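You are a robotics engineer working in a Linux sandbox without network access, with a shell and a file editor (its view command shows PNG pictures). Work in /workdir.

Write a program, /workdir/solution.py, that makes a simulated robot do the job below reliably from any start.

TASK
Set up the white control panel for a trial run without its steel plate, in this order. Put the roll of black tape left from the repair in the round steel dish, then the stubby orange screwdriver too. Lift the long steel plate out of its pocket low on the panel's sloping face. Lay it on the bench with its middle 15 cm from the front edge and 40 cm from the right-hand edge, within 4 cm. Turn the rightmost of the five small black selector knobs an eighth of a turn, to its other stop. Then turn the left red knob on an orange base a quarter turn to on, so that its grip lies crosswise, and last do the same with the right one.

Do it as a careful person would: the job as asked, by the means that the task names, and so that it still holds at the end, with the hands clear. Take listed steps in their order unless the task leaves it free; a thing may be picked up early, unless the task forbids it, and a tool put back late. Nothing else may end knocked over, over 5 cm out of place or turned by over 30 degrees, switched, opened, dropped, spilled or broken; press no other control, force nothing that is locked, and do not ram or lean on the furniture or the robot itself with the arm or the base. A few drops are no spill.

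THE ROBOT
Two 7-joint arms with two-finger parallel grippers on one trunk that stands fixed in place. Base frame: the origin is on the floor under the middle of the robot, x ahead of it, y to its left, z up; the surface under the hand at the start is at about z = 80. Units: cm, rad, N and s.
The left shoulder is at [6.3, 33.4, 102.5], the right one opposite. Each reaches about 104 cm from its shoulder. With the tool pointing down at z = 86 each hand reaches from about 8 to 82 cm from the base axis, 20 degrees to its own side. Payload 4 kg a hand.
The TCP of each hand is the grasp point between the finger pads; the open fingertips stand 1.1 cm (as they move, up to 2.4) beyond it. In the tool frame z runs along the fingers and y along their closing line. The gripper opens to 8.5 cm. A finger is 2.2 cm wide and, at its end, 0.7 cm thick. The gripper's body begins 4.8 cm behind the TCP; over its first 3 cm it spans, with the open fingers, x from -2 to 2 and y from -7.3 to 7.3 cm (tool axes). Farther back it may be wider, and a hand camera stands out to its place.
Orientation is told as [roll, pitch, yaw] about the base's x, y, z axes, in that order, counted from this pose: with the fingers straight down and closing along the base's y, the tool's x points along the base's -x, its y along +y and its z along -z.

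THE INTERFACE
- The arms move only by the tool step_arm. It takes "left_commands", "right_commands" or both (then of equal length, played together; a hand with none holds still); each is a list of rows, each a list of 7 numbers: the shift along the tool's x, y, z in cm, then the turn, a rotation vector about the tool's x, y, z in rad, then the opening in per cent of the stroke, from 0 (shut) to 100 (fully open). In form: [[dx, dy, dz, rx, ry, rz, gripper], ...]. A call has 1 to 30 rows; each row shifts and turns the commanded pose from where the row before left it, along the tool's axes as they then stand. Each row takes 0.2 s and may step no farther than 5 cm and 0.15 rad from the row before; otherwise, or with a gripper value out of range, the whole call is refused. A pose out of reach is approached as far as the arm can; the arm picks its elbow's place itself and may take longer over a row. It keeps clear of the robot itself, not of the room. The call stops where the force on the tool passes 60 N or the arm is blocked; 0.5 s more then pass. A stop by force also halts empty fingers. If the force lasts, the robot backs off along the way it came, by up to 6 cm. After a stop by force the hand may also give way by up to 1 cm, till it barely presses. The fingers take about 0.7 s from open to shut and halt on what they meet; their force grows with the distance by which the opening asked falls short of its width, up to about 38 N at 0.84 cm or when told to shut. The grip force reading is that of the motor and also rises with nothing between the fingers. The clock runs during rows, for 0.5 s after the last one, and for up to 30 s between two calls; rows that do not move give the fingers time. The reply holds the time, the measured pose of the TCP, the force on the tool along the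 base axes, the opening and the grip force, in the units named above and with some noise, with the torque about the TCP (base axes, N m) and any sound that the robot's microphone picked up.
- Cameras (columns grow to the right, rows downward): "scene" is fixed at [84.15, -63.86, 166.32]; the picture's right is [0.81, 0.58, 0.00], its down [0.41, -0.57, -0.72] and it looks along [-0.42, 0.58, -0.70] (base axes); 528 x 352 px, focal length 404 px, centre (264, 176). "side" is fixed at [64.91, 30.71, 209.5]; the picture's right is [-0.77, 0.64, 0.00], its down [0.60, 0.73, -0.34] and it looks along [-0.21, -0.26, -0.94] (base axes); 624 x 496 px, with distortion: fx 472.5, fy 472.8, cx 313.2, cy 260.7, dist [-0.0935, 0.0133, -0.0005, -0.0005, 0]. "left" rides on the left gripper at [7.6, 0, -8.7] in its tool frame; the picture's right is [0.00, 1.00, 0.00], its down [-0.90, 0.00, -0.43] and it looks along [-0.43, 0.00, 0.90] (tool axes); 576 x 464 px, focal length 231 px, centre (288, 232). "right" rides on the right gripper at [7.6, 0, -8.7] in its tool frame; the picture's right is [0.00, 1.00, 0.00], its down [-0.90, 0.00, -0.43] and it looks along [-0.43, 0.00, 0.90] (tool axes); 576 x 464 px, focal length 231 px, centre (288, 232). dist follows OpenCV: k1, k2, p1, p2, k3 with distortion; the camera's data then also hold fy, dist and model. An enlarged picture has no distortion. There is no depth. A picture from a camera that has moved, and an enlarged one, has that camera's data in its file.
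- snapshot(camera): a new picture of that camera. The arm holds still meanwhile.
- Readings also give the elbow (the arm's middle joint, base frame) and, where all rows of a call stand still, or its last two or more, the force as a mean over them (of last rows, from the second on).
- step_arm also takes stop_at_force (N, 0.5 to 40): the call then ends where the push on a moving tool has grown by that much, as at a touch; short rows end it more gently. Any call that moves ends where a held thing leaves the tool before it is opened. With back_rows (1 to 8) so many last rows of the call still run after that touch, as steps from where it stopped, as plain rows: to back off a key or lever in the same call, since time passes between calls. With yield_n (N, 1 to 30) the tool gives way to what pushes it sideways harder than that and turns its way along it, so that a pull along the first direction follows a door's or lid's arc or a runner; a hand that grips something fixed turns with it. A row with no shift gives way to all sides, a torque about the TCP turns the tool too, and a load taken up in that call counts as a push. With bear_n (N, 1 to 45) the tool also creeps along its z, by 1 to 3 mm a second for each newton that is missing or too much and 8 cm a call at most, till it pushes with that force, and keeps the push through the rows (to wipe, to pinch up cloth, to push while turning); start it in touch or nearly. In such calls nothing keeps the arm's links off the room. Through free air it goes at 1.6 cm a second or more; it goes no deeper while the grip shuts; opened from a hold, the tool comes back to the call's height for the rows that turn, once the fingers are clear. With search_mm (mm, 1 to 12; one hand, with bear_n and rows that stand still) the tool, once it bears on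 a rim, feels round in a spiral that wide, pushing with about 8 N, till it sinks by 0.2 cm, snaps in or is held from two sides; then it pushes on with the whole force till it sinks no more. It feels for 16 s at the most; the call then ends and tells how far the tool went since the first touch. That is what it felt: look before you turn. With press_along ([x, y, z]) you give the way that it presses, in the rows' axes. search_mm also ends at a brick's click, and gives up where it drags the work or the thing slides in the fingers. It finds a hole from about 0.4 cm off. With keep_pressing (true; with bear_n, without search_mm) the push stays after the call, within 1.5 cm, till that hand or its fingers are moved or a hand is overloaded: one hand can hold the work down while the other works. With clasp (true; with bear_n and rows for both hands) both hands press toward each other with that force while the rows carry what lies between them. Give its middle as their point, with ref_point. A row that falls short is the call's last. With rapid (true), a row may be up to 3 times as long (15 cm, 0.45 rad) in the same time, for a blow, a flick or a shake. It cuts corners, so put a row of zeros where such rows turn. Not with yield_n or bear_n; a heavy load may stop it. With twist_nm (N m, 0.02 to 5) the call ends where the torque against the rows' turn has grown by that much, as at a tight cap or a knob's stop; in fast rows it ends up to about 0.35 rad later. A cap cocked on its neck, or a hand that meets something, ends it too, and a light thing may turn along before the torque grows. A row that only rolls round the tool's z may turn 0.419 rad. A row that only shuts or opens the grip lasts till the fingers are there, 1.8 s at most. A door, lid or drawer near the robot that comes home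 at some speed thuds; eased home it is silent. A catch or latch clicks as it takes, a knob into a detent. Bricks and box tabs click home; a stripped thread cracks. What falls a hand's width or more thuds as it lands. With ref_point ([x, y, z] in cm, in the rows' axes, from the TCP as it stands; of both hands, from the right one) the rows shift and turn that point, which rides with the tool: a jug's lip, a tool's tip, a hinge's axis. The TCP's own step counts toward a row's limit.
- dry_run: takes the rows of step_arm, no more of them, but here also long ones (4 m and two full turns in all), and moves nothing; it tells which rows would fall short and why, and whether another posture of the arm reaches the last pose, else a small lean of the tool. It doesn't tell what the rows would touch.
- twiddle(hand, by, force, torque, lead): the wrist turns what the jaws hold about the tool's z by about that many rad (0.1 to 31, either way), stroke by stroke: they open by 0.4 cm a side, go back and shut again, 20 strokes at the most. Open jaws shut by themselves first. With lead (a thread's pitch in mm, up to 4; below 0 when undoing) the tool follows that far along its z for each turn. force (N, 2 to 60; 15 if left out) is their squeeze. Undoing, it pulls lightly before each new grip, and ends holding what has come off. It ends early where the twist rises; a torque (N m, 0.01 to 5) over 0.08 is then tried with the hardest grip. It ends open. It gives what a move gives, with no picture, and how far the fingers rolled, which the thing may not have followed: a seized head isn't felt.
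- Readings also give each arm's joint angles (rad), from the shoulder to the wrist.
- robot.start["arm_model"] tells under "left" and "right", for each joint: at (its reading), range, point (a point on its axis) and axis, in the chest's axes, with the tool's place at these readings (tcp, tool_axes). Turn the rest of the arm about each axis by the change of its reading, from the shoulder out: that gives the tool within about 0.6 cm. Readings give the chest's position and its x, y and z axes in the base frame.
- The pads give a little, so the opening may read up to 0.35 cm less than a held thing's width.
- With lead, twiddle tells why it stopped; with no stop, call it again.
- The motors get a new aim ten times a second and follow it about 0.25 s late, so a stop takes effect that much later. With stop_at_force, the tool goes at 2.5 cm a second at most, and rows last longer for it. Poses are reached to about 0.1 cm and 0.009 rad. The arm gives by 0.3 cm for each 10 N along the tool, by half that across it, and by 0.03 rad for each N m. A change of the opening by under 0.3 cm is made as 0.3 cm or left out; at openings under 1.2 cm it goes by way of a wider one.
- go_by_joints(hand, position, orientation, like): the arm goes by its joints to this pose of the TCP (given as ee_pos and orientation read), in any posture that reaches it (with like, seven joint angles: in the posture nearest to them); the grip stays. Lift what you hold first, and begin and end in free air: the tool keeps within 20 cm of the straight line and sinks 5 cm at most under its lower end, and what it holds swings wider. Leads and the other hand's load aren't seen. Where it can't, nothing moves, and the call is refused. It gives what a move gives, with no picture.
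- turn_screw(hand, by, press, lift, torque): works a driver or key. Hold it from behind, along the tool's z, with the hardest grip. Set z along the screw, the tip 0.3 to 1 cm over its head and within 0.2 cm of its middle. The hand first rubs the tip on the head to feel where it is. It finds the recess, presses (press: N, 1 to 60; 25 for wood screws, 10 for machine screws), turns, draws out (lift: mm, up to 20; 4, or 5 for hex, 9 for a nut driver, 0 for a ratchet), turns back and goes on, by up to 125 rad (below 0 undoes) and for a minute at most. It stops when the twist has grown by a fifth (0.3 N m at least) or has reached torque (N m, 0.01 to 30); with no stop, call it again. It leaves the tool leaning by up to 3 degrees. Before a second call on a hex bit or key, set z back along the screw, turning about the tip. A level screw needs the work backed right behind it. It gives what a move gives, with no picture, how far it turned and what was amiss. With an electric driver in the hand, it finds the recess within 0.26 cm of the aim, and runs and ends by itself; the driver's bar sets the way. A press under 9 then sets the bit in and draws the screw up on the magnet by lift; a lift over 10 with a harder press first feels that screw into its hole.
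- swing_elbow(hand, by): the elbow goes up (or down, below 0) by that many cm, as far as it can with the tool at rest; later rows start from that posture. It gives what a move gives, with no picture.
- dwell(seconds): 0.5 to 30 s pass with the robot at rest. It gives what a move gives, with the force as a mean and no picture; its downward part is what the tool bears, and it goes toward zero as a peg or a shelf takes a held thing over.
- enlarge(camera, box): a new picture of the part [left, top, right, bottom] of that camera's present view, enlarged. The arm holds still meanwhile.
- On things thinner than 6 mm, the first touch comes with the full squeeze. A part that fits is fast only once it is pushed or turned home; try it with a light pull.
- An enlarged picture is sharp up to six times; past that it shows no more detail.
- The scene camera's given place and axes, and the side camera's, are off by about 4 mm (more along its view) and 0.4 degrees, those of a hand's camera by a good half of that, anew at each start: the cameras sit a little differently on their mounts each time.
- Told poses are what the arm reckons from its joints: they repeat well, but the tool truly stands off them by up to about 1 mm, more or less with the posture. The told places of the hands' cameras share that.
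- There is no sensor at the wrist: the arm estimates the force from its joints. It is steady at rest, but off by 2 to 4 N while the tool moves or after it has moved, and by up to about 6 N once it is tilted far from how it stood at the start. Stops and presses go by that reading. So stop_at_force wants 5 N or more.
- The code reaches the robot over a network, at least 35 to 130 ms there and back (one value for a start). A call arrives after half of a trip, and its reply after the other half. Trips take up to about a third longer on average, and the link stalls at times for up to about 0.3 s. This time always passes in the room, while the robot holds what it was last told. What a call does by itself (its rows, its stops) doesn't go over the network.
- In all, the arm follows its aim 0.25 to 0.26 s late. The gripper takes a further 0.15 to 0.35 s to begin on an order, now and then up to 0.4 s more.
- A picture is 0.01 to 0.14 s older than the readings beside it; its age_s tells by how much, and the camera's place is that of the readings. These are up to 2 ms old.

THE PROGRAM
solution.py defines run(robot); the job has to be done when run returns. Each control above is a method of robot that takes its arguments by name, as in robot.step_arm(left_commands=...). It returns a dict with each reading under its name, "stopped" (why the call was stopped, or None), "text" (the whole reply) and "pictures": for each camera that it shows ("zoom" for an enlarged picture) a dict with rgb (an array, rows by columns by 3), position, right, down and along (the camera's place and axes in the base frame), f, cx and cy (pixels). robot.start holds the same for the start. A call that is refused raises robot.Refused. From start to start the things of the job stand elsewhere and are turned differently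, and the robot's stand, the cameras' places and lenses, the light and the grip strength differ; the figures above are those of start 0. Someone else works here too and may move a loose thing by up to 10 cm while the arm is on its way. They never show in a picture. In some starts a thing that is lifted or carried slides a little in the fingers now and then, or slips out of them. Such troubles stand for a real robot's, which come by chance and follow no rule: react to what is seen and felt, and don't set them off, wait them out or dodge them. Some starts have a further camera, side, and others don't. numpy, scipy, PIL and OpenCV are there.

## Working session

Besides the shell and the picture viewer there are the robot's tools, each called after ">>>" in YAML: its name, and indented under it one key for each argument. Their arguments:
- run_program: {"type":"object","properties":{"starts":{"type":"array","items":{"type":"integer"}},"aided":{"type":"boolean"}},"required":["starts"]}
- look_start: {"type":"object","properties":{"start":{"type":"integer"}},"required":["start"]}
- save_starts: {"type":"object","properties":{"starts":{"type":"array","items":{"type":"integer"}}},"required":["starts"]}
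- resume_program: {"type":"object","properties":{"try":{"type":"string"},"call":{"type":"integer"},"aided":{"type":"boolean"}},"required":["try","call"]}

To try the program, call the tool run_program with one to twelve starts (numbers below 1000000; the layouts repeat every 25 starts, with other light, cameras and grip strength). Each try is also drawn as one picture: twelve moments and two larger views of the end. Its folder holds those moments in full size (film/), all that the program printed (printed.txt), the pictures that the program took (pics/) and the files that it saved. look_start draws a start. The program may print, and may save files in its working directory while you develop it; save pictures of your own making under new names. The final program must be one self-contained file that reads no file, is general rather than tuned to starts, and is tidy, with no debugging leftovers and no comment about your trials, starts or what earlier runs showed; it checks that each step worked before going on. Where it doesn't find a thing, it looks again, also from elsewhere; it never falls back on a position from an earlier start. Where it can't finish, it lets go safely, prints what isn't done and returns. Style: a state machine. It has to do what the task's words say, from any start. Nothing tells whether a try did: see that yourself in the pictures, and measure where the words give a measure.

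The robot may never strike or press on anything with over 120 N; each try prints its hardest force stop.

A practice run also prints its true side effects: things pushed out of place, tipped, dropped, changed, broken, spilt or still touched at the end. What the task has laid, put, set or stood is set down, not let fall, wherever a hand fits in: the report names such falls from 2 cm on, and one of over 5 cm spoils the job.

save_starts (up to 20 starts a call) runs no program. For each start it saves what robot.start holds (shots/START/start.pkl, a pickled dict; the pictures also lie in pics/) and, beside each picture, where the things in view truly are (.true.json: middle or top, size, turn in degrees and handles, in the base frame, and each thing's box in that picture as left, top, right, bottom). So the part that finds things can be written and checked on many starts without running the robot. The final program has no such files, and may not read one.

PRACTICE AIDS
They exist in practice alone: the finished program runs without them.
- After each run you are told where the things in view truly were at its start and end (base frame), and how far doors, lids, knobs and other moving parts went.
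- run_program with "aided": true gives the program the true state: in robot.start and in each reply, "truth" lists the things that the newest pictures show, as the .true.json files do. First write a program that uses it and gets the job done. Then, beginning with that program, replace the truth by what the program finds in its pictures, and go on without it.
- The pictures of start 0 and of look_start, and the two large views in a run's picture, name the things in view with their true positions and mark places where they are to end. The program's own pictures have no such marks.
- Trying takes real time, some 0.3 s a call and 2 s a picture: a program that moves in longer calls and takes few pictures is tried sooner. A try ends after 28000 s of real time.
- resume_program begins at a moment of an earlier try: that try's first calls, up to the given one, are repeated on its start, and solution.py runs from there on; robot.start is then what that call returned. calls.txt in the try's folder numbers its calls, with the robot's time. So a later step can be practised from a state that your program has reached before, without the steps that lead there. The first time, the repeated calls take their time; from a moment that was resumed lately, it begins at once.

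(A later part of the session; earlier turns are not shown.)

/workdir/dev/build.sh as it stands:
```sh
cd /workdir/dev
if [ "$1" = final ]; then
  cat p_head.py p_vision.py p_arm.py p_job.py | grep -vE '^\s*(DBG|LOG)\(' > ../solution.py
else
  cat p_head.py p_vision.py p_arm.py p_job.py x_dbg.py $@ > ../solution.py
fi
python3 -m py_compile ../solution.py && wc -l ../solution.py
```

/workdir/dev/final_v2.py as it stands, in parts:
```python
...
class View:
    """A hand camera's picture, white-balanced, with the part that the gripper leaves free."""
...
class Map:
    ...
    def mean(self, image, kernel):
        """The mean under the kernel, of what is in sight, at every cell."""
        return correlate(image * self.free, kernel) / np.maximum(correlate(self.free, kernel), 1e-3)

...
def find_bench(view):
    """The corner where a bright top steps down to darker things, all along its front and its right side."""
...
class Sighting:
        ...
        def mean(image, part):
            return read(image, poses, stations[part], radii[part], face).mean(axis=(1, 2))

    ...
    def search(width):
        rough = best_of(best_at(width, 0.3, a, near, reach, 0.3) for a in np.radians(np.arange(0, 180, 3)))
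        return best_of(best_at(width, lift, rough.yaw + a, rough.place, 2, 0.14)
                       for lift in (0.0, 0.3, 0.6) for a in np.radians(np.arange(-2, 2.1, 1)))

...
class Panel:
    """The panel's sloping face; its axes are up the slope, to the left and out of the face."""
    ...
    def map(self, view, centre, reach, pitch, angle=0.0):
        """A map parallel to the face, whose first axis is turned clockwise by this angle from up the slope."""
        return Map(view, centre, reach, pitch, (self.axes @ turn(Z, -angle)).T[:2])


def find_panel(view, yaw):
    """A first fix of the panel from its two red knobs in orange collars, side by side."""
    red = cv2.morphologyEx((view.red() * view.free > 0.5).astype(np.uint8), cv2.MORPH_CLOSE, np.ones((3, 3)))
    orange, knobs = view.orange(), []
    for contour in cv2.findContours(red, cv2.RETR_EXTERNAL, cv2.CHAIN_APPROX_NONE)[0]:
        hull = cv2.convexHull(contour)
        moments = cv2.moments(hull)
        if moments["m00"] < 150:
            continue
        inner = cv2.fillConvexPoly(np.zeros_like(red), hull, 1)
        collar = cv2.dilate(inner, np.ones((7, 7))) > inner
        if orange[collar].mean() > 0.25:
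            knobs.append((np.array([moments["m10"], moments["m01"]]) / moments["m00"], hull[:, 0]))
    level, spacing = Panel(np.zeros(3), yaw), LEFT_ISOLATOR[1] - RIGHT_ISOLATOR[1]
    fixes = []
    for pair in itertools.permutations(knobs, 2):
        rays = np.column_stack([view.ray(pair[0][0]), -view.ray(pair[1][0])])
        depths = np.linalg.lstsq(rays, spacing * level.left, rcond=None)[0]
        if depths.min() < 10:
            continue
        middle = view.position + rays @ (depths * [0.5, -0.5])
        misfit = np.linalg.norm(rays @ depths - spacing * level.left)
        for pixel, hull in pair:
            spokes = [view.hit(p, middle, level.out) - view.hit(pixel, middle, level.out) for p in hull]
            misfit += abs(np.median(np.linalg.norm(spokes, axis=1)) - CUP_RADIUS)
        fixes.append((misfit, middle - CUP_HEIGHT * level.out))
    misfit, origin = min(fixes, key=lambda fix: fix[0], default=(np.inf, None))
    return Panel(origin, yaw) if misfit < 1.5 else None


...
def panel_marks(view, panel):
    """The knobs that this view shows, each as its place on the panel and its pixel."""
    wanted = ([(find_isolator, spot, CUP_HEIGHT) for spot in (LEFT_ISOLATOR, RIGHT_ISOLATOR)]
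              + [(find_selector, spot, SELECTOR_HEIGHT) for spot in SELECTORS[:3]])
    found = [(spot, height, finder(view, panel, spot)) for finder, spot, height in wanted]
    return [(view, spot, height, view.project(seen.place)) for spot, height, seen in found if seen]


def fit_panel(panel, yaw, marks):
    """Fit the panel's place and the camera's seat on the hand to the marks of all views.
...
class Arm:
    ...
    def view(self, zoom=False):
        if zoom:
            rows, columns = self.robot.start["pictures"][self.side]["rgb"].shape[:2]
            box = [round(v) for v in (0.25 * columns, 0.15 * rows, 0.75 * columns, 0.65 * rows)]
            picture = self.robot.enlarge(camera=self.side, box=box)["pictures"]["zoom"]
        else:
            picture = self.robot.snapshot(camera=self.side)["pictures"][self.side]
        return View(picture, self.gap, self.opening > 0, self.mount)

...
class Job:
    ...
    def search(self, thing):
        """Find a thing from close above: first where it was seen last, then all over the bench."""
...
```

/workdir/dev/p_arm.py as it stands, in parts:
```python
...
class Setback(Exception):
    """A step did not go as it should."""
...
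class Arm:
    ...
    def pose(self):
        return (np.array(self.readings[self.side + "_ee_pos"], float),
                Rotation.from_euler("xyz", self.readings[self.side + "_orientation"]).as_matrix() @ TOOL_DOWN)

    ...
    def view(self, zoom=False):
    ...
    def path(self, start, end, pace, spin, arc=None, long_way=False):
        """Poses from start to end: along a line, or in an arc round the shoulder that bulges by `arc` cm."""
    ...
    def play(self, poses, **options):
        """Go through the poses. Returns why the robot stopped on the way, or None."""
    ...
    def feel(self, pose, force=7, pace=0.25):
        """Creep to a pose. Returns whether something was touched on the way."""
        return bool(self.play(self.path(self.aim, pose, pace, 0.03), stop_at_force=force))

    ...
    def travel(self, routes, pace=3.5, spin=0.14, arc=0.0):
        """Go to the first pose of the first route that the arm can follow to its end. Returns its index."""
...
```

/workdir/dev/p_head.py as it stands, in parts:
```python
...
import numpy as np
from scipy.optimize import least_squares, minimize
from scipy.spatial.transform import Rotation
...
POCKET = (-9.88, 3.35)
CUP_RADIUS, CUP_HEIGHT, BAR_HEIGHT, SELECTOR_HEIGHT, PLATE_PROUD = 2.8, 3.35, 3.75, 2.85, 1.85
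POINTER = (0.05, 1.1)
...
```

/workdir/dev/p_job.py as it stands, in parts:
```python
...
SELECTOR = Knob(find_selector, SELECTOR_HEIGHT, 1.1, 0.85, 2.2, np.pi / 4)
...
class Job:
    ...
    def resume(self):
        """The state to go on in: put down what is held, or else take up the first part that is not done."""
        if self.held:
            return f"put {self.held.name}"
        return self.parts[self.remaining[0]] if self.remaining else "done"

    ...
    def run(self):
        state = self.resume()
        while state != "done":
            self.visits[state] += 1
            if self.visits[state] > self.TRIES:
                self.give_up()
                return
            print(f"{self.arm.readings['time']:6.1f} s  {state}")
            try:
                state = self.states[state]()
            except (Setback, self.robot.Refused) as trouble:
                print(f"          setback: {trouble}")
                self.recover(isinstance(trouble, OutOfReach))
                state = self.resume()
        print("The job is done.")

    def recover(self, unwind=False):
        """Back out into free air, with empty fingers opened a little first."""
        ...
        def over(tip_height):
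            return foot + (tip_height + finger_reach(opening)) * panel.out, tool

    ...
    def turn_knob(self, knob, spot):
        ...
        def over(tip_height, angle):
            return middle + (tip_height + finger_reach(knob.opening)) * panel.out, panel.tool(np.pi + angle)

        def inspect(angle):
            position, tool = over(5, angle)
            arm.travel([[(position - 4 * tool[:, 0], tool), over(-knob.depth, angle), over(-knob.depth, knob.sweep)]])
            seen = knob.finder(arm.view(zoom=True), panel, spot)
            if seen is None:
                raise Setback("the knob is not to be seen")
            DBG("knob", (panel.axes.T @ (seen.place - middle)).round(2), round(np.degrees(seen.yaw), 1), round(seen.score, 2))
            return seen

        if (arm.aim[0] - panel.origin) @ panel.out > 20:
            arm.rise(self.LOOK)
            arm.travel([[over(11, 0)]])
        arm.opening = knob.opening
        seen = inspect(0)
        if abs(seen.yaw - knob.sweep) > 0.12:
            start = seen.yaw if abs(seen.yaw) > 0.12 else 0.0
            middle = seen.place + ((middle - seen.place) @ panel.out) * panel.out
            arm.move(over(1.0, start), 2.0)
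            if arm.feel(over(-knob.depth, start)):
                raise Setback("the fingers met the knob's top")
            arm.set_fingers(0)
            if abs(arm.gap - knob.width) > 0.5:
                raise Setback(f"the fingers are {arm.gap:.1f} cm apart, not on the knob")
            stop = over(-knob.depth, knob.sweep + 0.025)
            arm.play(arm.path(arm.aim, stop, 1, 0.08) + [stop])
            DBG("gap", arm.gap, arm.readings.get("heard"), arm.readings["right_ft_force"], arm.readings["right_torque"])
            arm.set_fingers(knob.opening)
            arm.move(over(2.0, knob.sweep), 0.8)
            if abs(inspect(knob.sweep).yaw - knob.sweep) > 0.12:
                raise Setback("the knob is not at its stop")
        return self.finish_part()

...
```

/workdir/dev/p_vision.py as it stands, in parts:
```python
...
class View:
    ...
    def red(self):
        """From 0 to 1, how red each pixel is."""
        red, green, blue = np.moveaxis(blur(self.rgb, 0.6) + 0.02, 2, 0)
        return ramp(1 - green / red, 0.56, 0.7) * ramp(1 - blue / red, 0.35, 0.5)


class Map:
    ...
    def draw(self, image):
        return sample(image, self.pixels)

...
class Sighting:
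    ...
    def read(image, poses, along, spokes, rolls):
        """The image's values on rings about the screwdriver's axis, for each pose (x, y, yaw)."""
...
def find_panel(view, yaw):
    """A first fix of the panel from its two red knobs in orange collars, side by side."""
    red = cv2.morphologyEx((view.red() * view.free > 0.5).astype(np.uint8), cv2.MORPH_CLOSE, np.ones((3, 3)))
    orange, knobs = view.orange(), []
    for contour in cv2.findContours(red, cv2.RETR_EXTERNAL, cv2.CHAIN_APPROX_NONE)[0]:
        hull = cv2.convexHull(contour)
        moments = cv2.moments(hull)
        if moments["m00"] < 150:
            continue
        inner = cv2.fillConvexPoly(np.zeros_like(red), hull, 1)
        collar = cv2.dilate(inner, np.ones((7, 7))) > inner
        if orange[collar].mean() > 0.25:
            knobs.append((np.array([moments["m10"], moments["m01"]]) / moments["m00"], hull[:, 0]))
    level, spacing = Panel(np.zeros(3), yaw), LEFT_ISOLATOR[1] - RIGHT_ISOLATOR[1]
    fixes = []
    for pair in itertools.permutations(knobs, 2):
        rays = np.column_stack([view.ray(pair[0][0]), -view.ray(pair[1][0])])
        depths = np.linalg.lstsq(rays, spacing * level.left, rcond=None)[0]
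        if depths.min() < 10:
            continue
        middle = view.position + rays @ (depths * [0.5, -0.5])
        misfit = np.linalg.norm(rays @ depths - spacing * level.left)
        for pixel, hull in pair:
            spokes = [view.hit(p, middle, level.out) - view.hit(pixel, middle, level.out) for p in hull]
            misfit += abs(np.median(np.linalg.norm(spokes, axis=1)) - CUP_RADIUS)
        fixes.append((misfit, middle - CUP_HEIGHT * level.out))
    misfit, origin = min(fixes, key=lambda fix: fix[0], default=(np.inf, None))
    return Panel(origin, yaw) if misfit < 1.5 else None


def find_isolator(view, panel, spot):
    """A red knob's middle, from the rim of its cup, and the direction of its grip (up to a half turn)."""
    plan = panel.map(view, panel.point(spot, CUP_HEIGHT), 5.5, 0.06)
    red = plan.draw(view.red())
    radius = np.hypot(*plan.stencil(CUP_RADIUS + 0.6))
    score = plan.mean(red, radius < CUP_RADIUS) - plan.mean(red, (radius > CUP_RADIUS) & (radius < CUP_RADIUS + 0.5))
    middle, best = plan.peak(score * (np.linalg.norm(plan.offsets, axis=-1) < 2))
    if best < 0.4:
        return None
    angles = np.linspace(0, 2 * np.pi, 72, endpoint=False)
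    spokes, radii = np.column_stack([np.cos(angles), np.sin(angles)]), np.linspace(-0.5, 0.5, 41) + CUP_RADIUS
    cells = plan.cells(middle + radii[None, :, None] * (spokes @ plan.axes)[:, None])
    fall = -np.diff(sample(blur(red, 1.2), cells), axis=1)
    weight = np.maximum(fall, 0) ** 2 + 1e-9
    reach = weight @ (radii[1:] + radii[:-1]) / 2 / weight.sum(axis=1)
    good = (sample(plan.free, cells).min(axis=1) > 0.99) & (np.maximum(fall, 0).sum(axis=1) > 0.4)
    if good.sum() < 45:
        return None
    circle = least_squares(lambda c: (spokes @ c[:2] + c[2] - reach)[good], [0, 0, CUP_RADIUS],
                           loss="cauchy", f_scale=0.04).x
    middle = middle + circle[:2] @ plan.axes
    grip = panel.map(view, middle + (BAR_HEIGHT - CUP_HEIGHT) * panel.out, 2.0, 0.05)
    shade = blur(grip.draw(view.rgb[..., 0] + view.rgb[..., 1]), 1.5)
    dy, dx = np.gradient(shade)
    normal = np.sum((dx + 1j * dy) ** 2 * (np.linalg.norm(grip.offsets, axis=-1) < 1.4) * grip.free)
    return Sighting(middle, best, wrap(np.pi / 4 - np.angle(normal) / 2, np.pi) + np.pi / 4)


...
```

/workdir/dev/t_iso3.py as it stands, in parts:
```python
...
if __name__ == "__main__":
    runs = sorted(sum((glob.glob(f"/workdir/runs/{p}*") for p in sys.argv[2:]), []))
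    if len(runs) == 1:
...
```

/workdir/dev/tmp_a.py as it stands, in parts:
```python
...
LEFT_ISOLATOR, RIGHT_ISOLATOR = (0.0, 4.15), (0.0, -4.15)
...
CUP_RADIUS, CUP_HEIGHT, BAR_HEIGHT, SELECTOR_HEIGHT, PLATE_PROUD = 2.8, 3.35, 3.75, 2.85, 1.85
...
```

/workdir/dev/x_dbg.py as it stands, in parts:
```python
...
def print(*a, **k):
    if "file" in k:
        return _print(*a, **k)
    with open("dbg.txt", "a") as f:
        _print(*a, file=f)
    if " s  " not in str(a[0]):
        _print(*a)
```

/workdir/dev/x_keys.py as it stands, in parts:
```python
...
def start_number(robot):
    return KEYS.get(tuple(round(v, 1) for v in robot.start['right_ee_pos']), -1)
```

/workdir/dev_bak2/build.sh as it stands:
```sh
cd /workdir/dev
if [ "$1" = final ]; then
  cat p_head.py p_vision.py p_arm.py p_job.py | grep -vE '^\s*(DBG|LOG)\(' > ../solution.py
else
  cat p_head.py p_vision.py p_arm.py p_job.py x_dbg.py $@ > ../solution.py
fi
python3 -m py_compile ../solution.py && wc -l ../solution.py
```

View /tmp/iso2.png

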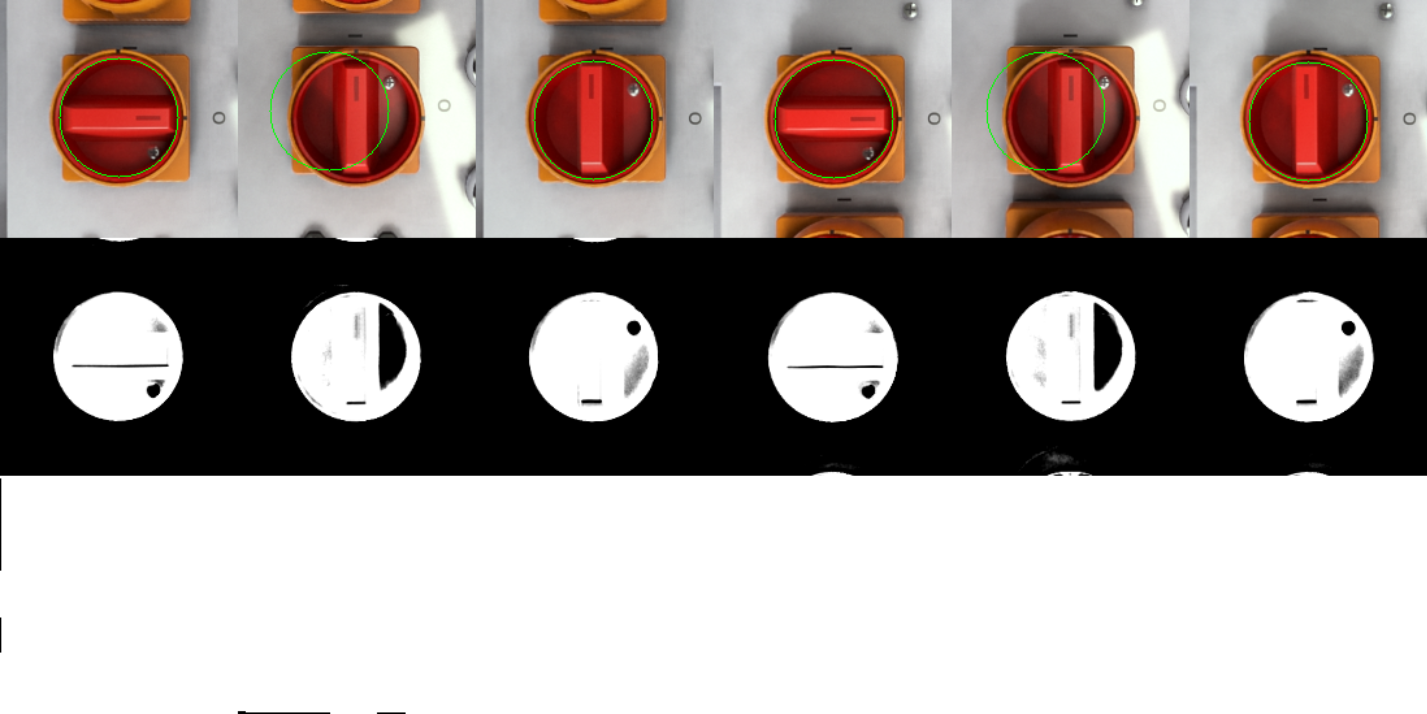

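```bash
cd /workdir && python3 dev/t_iso3.py dev/final_v2.py 017 018 021 013
python3 - <<'EOF'
import re
p='/workdir/dev/p_head.py'; s=open(p).read()
s=s.replace("PLATE_PROUD = 2.8, 3.35,","PLATE_PROUD = 2.95, 3.35,").replace("from scipy.optimize","from scipy.ndimage import binary_fill_holes\nfrom scipy.optimize")
open(p,'w').write(s)
p='/workdir/dev/p_vision.py'; s=open(p).read()
s=s.replace("""    red = plan.draw(view.red())
""","""    red = plan.draw(view.red())
    red[binary_fill_holes(red > 0.9)] = 1  # the cup's floor may shine
""")
open(p,'w').write(s)
EOF
cat dev/p_head.py dev/p_vision.py dev/p_arm.py dev/p_job.py > /tmp/cand.py && python3 dev/t_iso3.py /tmp/cand.py 017 018 021 013
```

```text
44 runs 91 views; best [0.5   0.5   0.525 0.63 ] good [34.  34.9 72.  72. ] reach [2.72 2.95 2.97 2.98 3.01]
lowest [('017_start109', '143', 0.5, 72, 2.98, 91), ('021_start8832', '129', 0.5, 34, 2.72, None), ('018_start123', '141', 0.51, 72, 3.01, 91), ('021_start8832', '148', 0.51, 35, 2.72, None), ('017_start109', '130', 0.52, 72, 2.97, 91), ('018_start115', '144', 0.53, 72, 2.98, 91), ('018_start121', '142', 0.53, 72, 2.96, 91), ('018_start123', '154', 0.53, 72, 2.99, 91)]
missed [('021_start8832', '129', 0.5, 34, 2.72), ('021_start8832', '148', 0.51, 35, 2.72)] odd yaw []
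44 runs 91 views; best [0.88  0.907 0.92  0.95 ] good [72. 72. 72. 72.] reach [2.95 2.96 2.97 2.98 3.  ]
lowest [('018_start123', '141', 0.88, 72, 3.0, 91), ('017_start100', '152', 0.91, 72, 2.98, 91), ('018_start123', '154', 0.91, 72, 2.99, 91), ('017_start100', '166', 0.92, 72, 2.98, 91), ('017_start102', '143', 0.92, 72, 2.98, 91), ('018_start123', '130', 0.92, 72, 2.98, 0), ('018_start123', '144', 0.92, 72, 2.98, 0), ('013_start79', '141', 0.93, 72, 2.97, 91)]
missed [] odd yaw []
```

```bash
cd /workdir && cat > dev/t_pan.py <<'EOF'
"""Replay the panel's first fix and fit offline with two versions."""
import sys, json, glob, re, numpy as np, cv2
from PIL import Image
from multiprocessing import Pool
cv2.setNumThreads(1)
class M: pass
def mod(p):
    src = open(p).read().replace("    return Panel(origin, yaw) if misfit", "    STAT['misfit'] = misfit\n    return Panel(origin, yaw) if misfit")
    S = M(); S.__dict__.update(STAT={}, DBG=lambda *a: None); exec(src, S.__dict__); return S
A, B = mod(sys.argv[1]), mod(sys.argv[2])
def load(f):
    d = json.load(open(f)); d["rgb"] = np.array(Image.open(f[:-5] + ".png").convert("RGB")); return d
def one(run):
    m = re.search(r"([\d.]+) s  find panel", open(run + "/printed.txt").read())
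    if not m: return None
    calls = [l.split() for l in open(run + "/calls.txt")]
    after = [int(c[0]) for c in calls if c[0].isdigit() and c[3] == "snapshot" and float(c[1]) > float(m.group(1)) + 1.5][:4]
    pics = [load(glob.glob(f"{run}/pics/{k:03d}_right.json")[0]) for k in after]
    first = load(sorted(glob.glob(run + "/pics/001_right.json"))[0])
    out = []
    for S in (A, B):
        bench = S.find_bench(S.View(first, 8.5))
        if bench is None: return None
        p = S.find_panel(S.View(pics[0], 8.5), bench.yaw)
        if p is None: out.append(None); continue
        marks = sum((S.panel_marks(S.View(x, 8.5), p) for x in pics[1:]), [])
        q, mount, miss = S.fit_panel(p, bench.yaw, marks)
        out.append((S.STAT["misfit"], len(marks), miss, *q.origin, *(q.axes.T @ (p.origin - q.origin))))
    return run, out
runs = sorted(sum((glob.glob(f"/workdir/runs/{p}*") for p in sys.argv[3:]), []))
with Pool(2) as p: res = [r for r in p.map(one, runs) if r]
print(len(res), "none:", [(r[0], [o is None for o in r[1]]) for r in res if None in r[1]])
res = [r for r in res if None not in r[1]]
a, b = (np.array([r[1][i] for r in res]) for i in (0, 1))
np.set_printoptions(precision=3, suppress=True, linewidth=150)
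for n, v in (("A", a), ("B", b)): print(n, "misfit", np.percentile(v[:, 0], [50, 95, 100]), "marks", np.percentile(v[:, 1], [0, 5, 50]), "miss", np.percentile(v[:, 2], [50, 95, 100]), "first fix", np.abs(v[:, 6:]).max(axis=0))
print("origin diff", np.abs(a[:, 3:6] - b[:, 3:6]).max(axis=0), np.mean(a[:, 3:6] - b[:, 3:6], axis=0), "z", a[:, 5].std(), b[:, 5].std(), a[:, 5].min(), a[:, 5].max(), b[:, 5].min(), b[:, 5].max())
EOF
head -3 runs/021_start8832/calls.txt; time python3 dev/t_pan.py dev/final_v2.py /tmp/cand.py 017 018 021 013
```

```text
1 0.2 s snapshot
2 1.1 s snapshot
3 10.2 s dry_runmultiprocessing.pool.RemoteTraceback: 
"""
Traceback (most recent call last):
  File "/workdir/dev/t_pan.py", line 18, in one
    pics = [load(glob.glob(f"{run}/pics/{k:03d}_right.json")[0]) for k in after]
                 ~~~~~~~~~~~~~~~~~~~~~~~~~~~~~~~~~~~~~~~~~~~^^^
IndexError: list index out of range
"""

The above exception was the direct cause of the following exception:

Traceback (most recent call last):
  File "/workdir/dev/t_pan.py", line 31, in <module>
    with Pool(2) as p: res = [r for r in p.map(one, runs) if r]
                                         ~~~~~^^^^^^^^^^^
IndexError: list index out of range

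real	0m1.760s
user	0m1.455s
sys	0m0.270s
```

```bash
cd /workdir && sed -i 's|    pics = \[load(glob.glob(f"{run}/pics/{k:03d}_right.json")\[0\]) for k in after\]|    names = [glob.glob(f"{run}/pics/{k:03d}_right.json") for k in after]\n    if not all(names) or not glob.glob(run + "/pics/001_right.json"): return None\n    pics = [load(n[0]) for n in names]|' dev/t_pan.py && ls runs/013_start79/pics | wc -l; ls runs/017_start101/pics | wc -l; time python3 dev/t_pan.py dev/final_v2.py /tmp/cand.py 017 018 021 013 011 010 009
```

```text
56
56
0 none: []Traceback (most recent call last):
  File "/workdir/dev/t_pan.py", line 38, in <module>
    for n, v in (("A", a), ("B", b)): print(n, "misfit", np.percentile(v[:, 0], [50, 95, 100]), "marks", np.percentile(v[:, 1], [0, 5, 50]), "miss", np.percentile(v[:, 2], [50, 95, 100]), "first fix", np.abs(v[:, 6:]).max(axis=0))
                                                                       ~^^^^^^
IndexError: too many indices for array: array is 1-dimensional, but 2 were indexed

real	0m1.569s
user	0m1.549s
sys	0m0.239s
```

```bash
cd /workdir && sed -n 55,80p runs/021_start8832/calls.txt; ls runs/021_start8832/pics | grep json | tr '\n' ' '
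```

```text
55 93.3 s snapshot
56 94.2 s dry_run
57 97.2 s step_arm
58 97.3 s snapshot
59 98.4 s dry_run
60 100.2 s step_arm
61 100.3 s snapshot
62 102.2 s step_arm
63 106.0 s step_arm
64 106.8 s step_arm
65 108.3 s step_arm
66 110.1 s step_arm
67 111.9 s step_arm
68 113.6 s step_arm
69 113.7 s dry_run
70 116.7 s step_arm
71 121.1 s step_arm
72 122.7 s step_arm
73 123.7 s step_arm
74 124.9 s step_arm
75 127.8 s step_arm
76 129.8 s step_arm
77 129.9 s dry_run
78 131.7 s step_arm
79 131.9 s snapshot
80 133.0 s dry_run
000_left.json 000_right.json 000_scene.json 000_side.json 001_right.json 002_left.json 009_right.json 012_right.json 022_right.json 032_right.json 035_right.json 039_right.json 048_right.json 058_right.json 061_right.json 065_right.json 068_right.json 072_right.json 076_right.json 098_right.json 105_zoom.json 115_zoom.json 119_zoom.json 129_zoom.json 135_zoom.json 138_zoom.json 148_zoom.json 154_zoom.json 158_right.json 161_right.json 
```

```bash
cd /workdir && python3 - <<'EOF'
p='/workdir/dev/t_pan.py'; s=open(p).read()
a=s.index("    after = [int"); b=s.index("    first = load")
s=s[:a]+'''    shots = [c for c in calls if len(c) > 3 and c[3] in ("snapshot", "enlarge")]
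    files = [f for f in sorted(glob.glob(run + "/pics/*.json")) if not f.split("/")[-1].startswith("000")]
    if len(files) != len(shots): return None
    pics = [load(f) for f, c in zip(files, shots) if float(c[1]) > float(m.group(1)) + 1.0][:4]
'''+s[b:]
open(p,'w').write(s)
EOF
time python3 dev/t_pan.py dev/final_v2.py /tmp/cand.py 017 018 021 013 011 010 009
```

```text
40 none: []
A misfit [0.128 0.335 0.684] marks [14. 14. 15.] miss [0.028 0.047 0.049] first fix [0.475 0.44  1.861]
B misfit [0.344 0.635 0.984] marks [13. 14. 15.] miss [0.028 0.048 0.05 ] first fix [0.475 0.44  1.831]
origin diff [0.03  0.011 0.013] [ 0.001  0.    -0.   ] z 0.1587984363650185 0.15854837042927594 98.59048749392936 99.2601587903011 98.59023191991504 99.26011235507299
real	2m28.346s
user	4m15.877s
sys	0m2.375s
```

```bash
cd /workdir && python3 - <<'EOF'
p='/workdir/dev/p_vision.py'; s=open(p).read()
old="""            misfit += abs(np.median(np.linalg.norm(spokes, axis=1)) - CUP_RADIUS)
"""
new="""            misfit += abs(np.median(np.linalg.norm(spokes, axis=1)) + 0.15 - CUP_RADIUS)  # a contour runs inside
"""
assert old in s; s=s.replace(old,new); open(p,'w').write(s)

p='/workdir/dev/p_job.py'; s=open(p).read()
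old=s[s.index("        def inspect(angle):"):s.index("        if (arm.aim[0] - panel.origin) @ panel.out > 20:")]
new='''        def inspect(angle):
            for height, roll in ((5, angle), (8, knob.sweep - angle)):
                position, tool = over(height, roll)
                stroke = [over(-knob.depth, angle), over(-knob.depth, knob.sweep)]
                arm.travel([[(position - 4 * tool[:, 0], tool)] + stroke])
                seen = knob.finder(arm.view(zoom=True), panel, spot)
                DBG("knob", seen and ((panel.axes.T @ (seen.place - middle)).round(2), round(np.degrees(seen.yaw), 1), round(seen.score, 2)))
                if seen:
                    return seen
            raise Setback("the knob is not to be seen")

'''
s=s.replace(old,new)
old='''            if arm.feel(over(-knob.depth, start)):
                raise Setback("the fingers met the knob's top")
'''
new='''            if arm.feel(over(-knob.depth, start)):
                lack = (arm.pose[0] - over(-knob.depth, start)[0]) @ panel.out
                DBG("lack", round(lack, 2))
                if lack > knob.depth / 2:
                    raise Setback("the fingers met the knob's top")
                middle = middle + (lack + 0.25) * panel.out  # the fingertips have met the floor beside the bar
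                arm.play(arm.path(arm.aim, over(-knob.depth, start), 0.5, 0.03))
'''
assert old in s; s=s.replace(old,new)
old='''                self.recover(isinstance(trouble, OutOfReach))
                state = self.resume()
'''
new='''                self.recover(isinstance(trouble, OutOfReach))
                if state.startswith(("lift", "turn")) and self.visits[state] % 2 == 0:
                    self.done.discard("measure the panel")
                state = self.resume()
'''
assert old in s; s=s.replace(old,new)
open(p,'w').write(s)
EOF
cat dev/x_keys.py; cat dev/x_paths.py
```

```text
KEYS = {(30.1, -22.6, 126.2): 0, (31.8, -20.1, 124.1): 1, (33.4, -17.6, 120.1): 2, (32.3, -19.2, 122.1): 3, (33.8, -31.2, 120.0): 4, (30.7, -21.8, 125.2): 5, (30.5, -22.1, 124.8): 6, (35.1, -13.4, 120.1): 7, (32.4, -19.1, 122.8): 8, (33.6, -16.9, 120.0): 9, (31.1, -21.0, 124.7): 10, (35.3, -13.1, 122.0): 11, (34.5, -15.0, 122.5): 12, (35.0, -13.7, 120.1): 19, (34.4, -30.6, 120.0): 14, (30.1, -22.4, 126.0): 15, (31.9, -19.9, 124.2): 16, (31.6, -33.4, 120.0): 17, (31.7, -33.3, 120.0): 18, (34.3, -30.6, 120.1): 20, (32.4, -19.2, 123.0): 21, (31.6, -20.5, 120.1): 22, (35.4, -12.7, 120.1): 23, (31.6, -20.3, 120.0): 24}


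def start_number(robot):
    return KEYS.get(tuple(round(v, 1) for v in robot.start['right_ee_pos']), -1)


KNOBS = {"turn the rightmost selector", "turn the left red knob on", "turn the right red knob on", "check that it all holds"}
DISH = {"put the tape in the dish", "put the screwdriver in the dish"}
PLATE = {"measure the panel", "lay the plate on the bench"}


class OnEdge(Job):
    where, first = (19, 50, 0.4), True

    def lay_plate(self):
        if not self.first:
            return super().lay_plate()
        self.first = False
        arm, place = self.arm, self.bench.point(*self.where[:2])
        yaw = self.bench.yaw - np.pi / 2 + self.where[2]
        pose = lambda h: (at_height(place, h), turn(Z, yaw) @ TOOL_DOWN)
        arm.travel([[pose(10), pose(3)]], 2.0, 0.1, arc=None)
        arm.feel(pose(3), force=8, pace=0.3)
        self.let_go()
        arm.set_fingers(3.4)
        arm.rise(self.HOVER, 1.0)
        self.plate.seen, self.plate.set_down = Sighting(place), False
        return self.resume()


class Stuck(Job):
    TRIES = 3

    def stow(self, thing):
        arm = self.arm
        arm.travel([[(p[0] + 4.8 * Z, p[1])] for p in self.stow_poses(thing)], 2.5, 0.12)
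        raise Setback("forced")

    def lay_plate(self):
        raise Setback("forced")


class Shifted(Job):
    seen_once = ()

    def stow(self, thing):
        if thing not in self.seen_once:
            self.seen_once += (thing,)
            offset = np.array([6.0, 7.0, 0]) if thing is self.tape else np.array([-2.0, 9.0, 0])
            self.dish.seen.place = self.dish.seen.place + offset
            if thing is self.driver:
                self.tape.seen.place = self.tape.seen.place + offset
        return super().stow(thing)


class Rim(Job):
    first = True

    def stow_poses(self, thing):
        poses = super().stow_poses(thing)
        if thing is self.driver and self.visits["put screwdriver"] == 1:
            tip = self.grip.body[np.argmax(np.linalg.norm(self.grip.body - self.grip.body[-1], axis=1))]
            return [(p + 2.6 * unit((a @ tip) * (1, 1, 0)), a) for p, a in poses]
        return poses


def run(robot):
    n = start_number(robot)
    kind, skip = {2: (OnEdge, DISH), 8: (OnEdge, DISH), 3: (Stuck, set()), 5: (Stuck, DISH), 6: (Shifted, PLATE), 14: (Shifted, PLATE)}.get(n, (Rim, PLATE))
    job = kind(robot)
    if n == 8:
        job.where = (12, 52, -0.7)
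    job.done = KNOBS | skip
    job.run()
```

```bash
cd /workdir && cat > dev/x_knobs.py <<'EOF'


class Deep(Job):
    def locate_panel(self):
        state = super().locate_panel()
        self.panel = Panel(self.panel.origin - 0.45 * self.panel.out, self.panel.yaw)
        return state


class Blind(Job):
    count = 0

    def turn_knob(self, knob, spot):
        def finder(*a):
            self.count += 1
            return None if self.count % 2 else knob.finder(*a)
        return super().turn_knob(knob._replace(finder=finder), spot)


class Off(Job):
    spoiled = ()

    def turn_knob(self, knob, spot):
        if spot not in self.spoiled and spot != RIGHT_ISOLATOR:
            self.spoiled += (spot,)
            shift = 2.2 * self.panel.left if knob is SELECTOR else -1.3 * self.panel.out
            self.panel = Panel(self.panel.origin + shift, self.panel.yaw)
        return super().turn_knob(knob, spot)


def run(robot):
    n = start_number(robot)
    job = {2: Deep, 8: Deep, 3: Blind, 5: Blind}.get(n, Off)(robot)
    job.done = {"put the tape in the dish", "put the screwdriver in the dish", "lay the plate on the bench", "check that it all holds"}
    job.run()
EOF
sh dev/build.sh x_keys.py x_knobs.py
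```

```text
1495 ../solution.py
```

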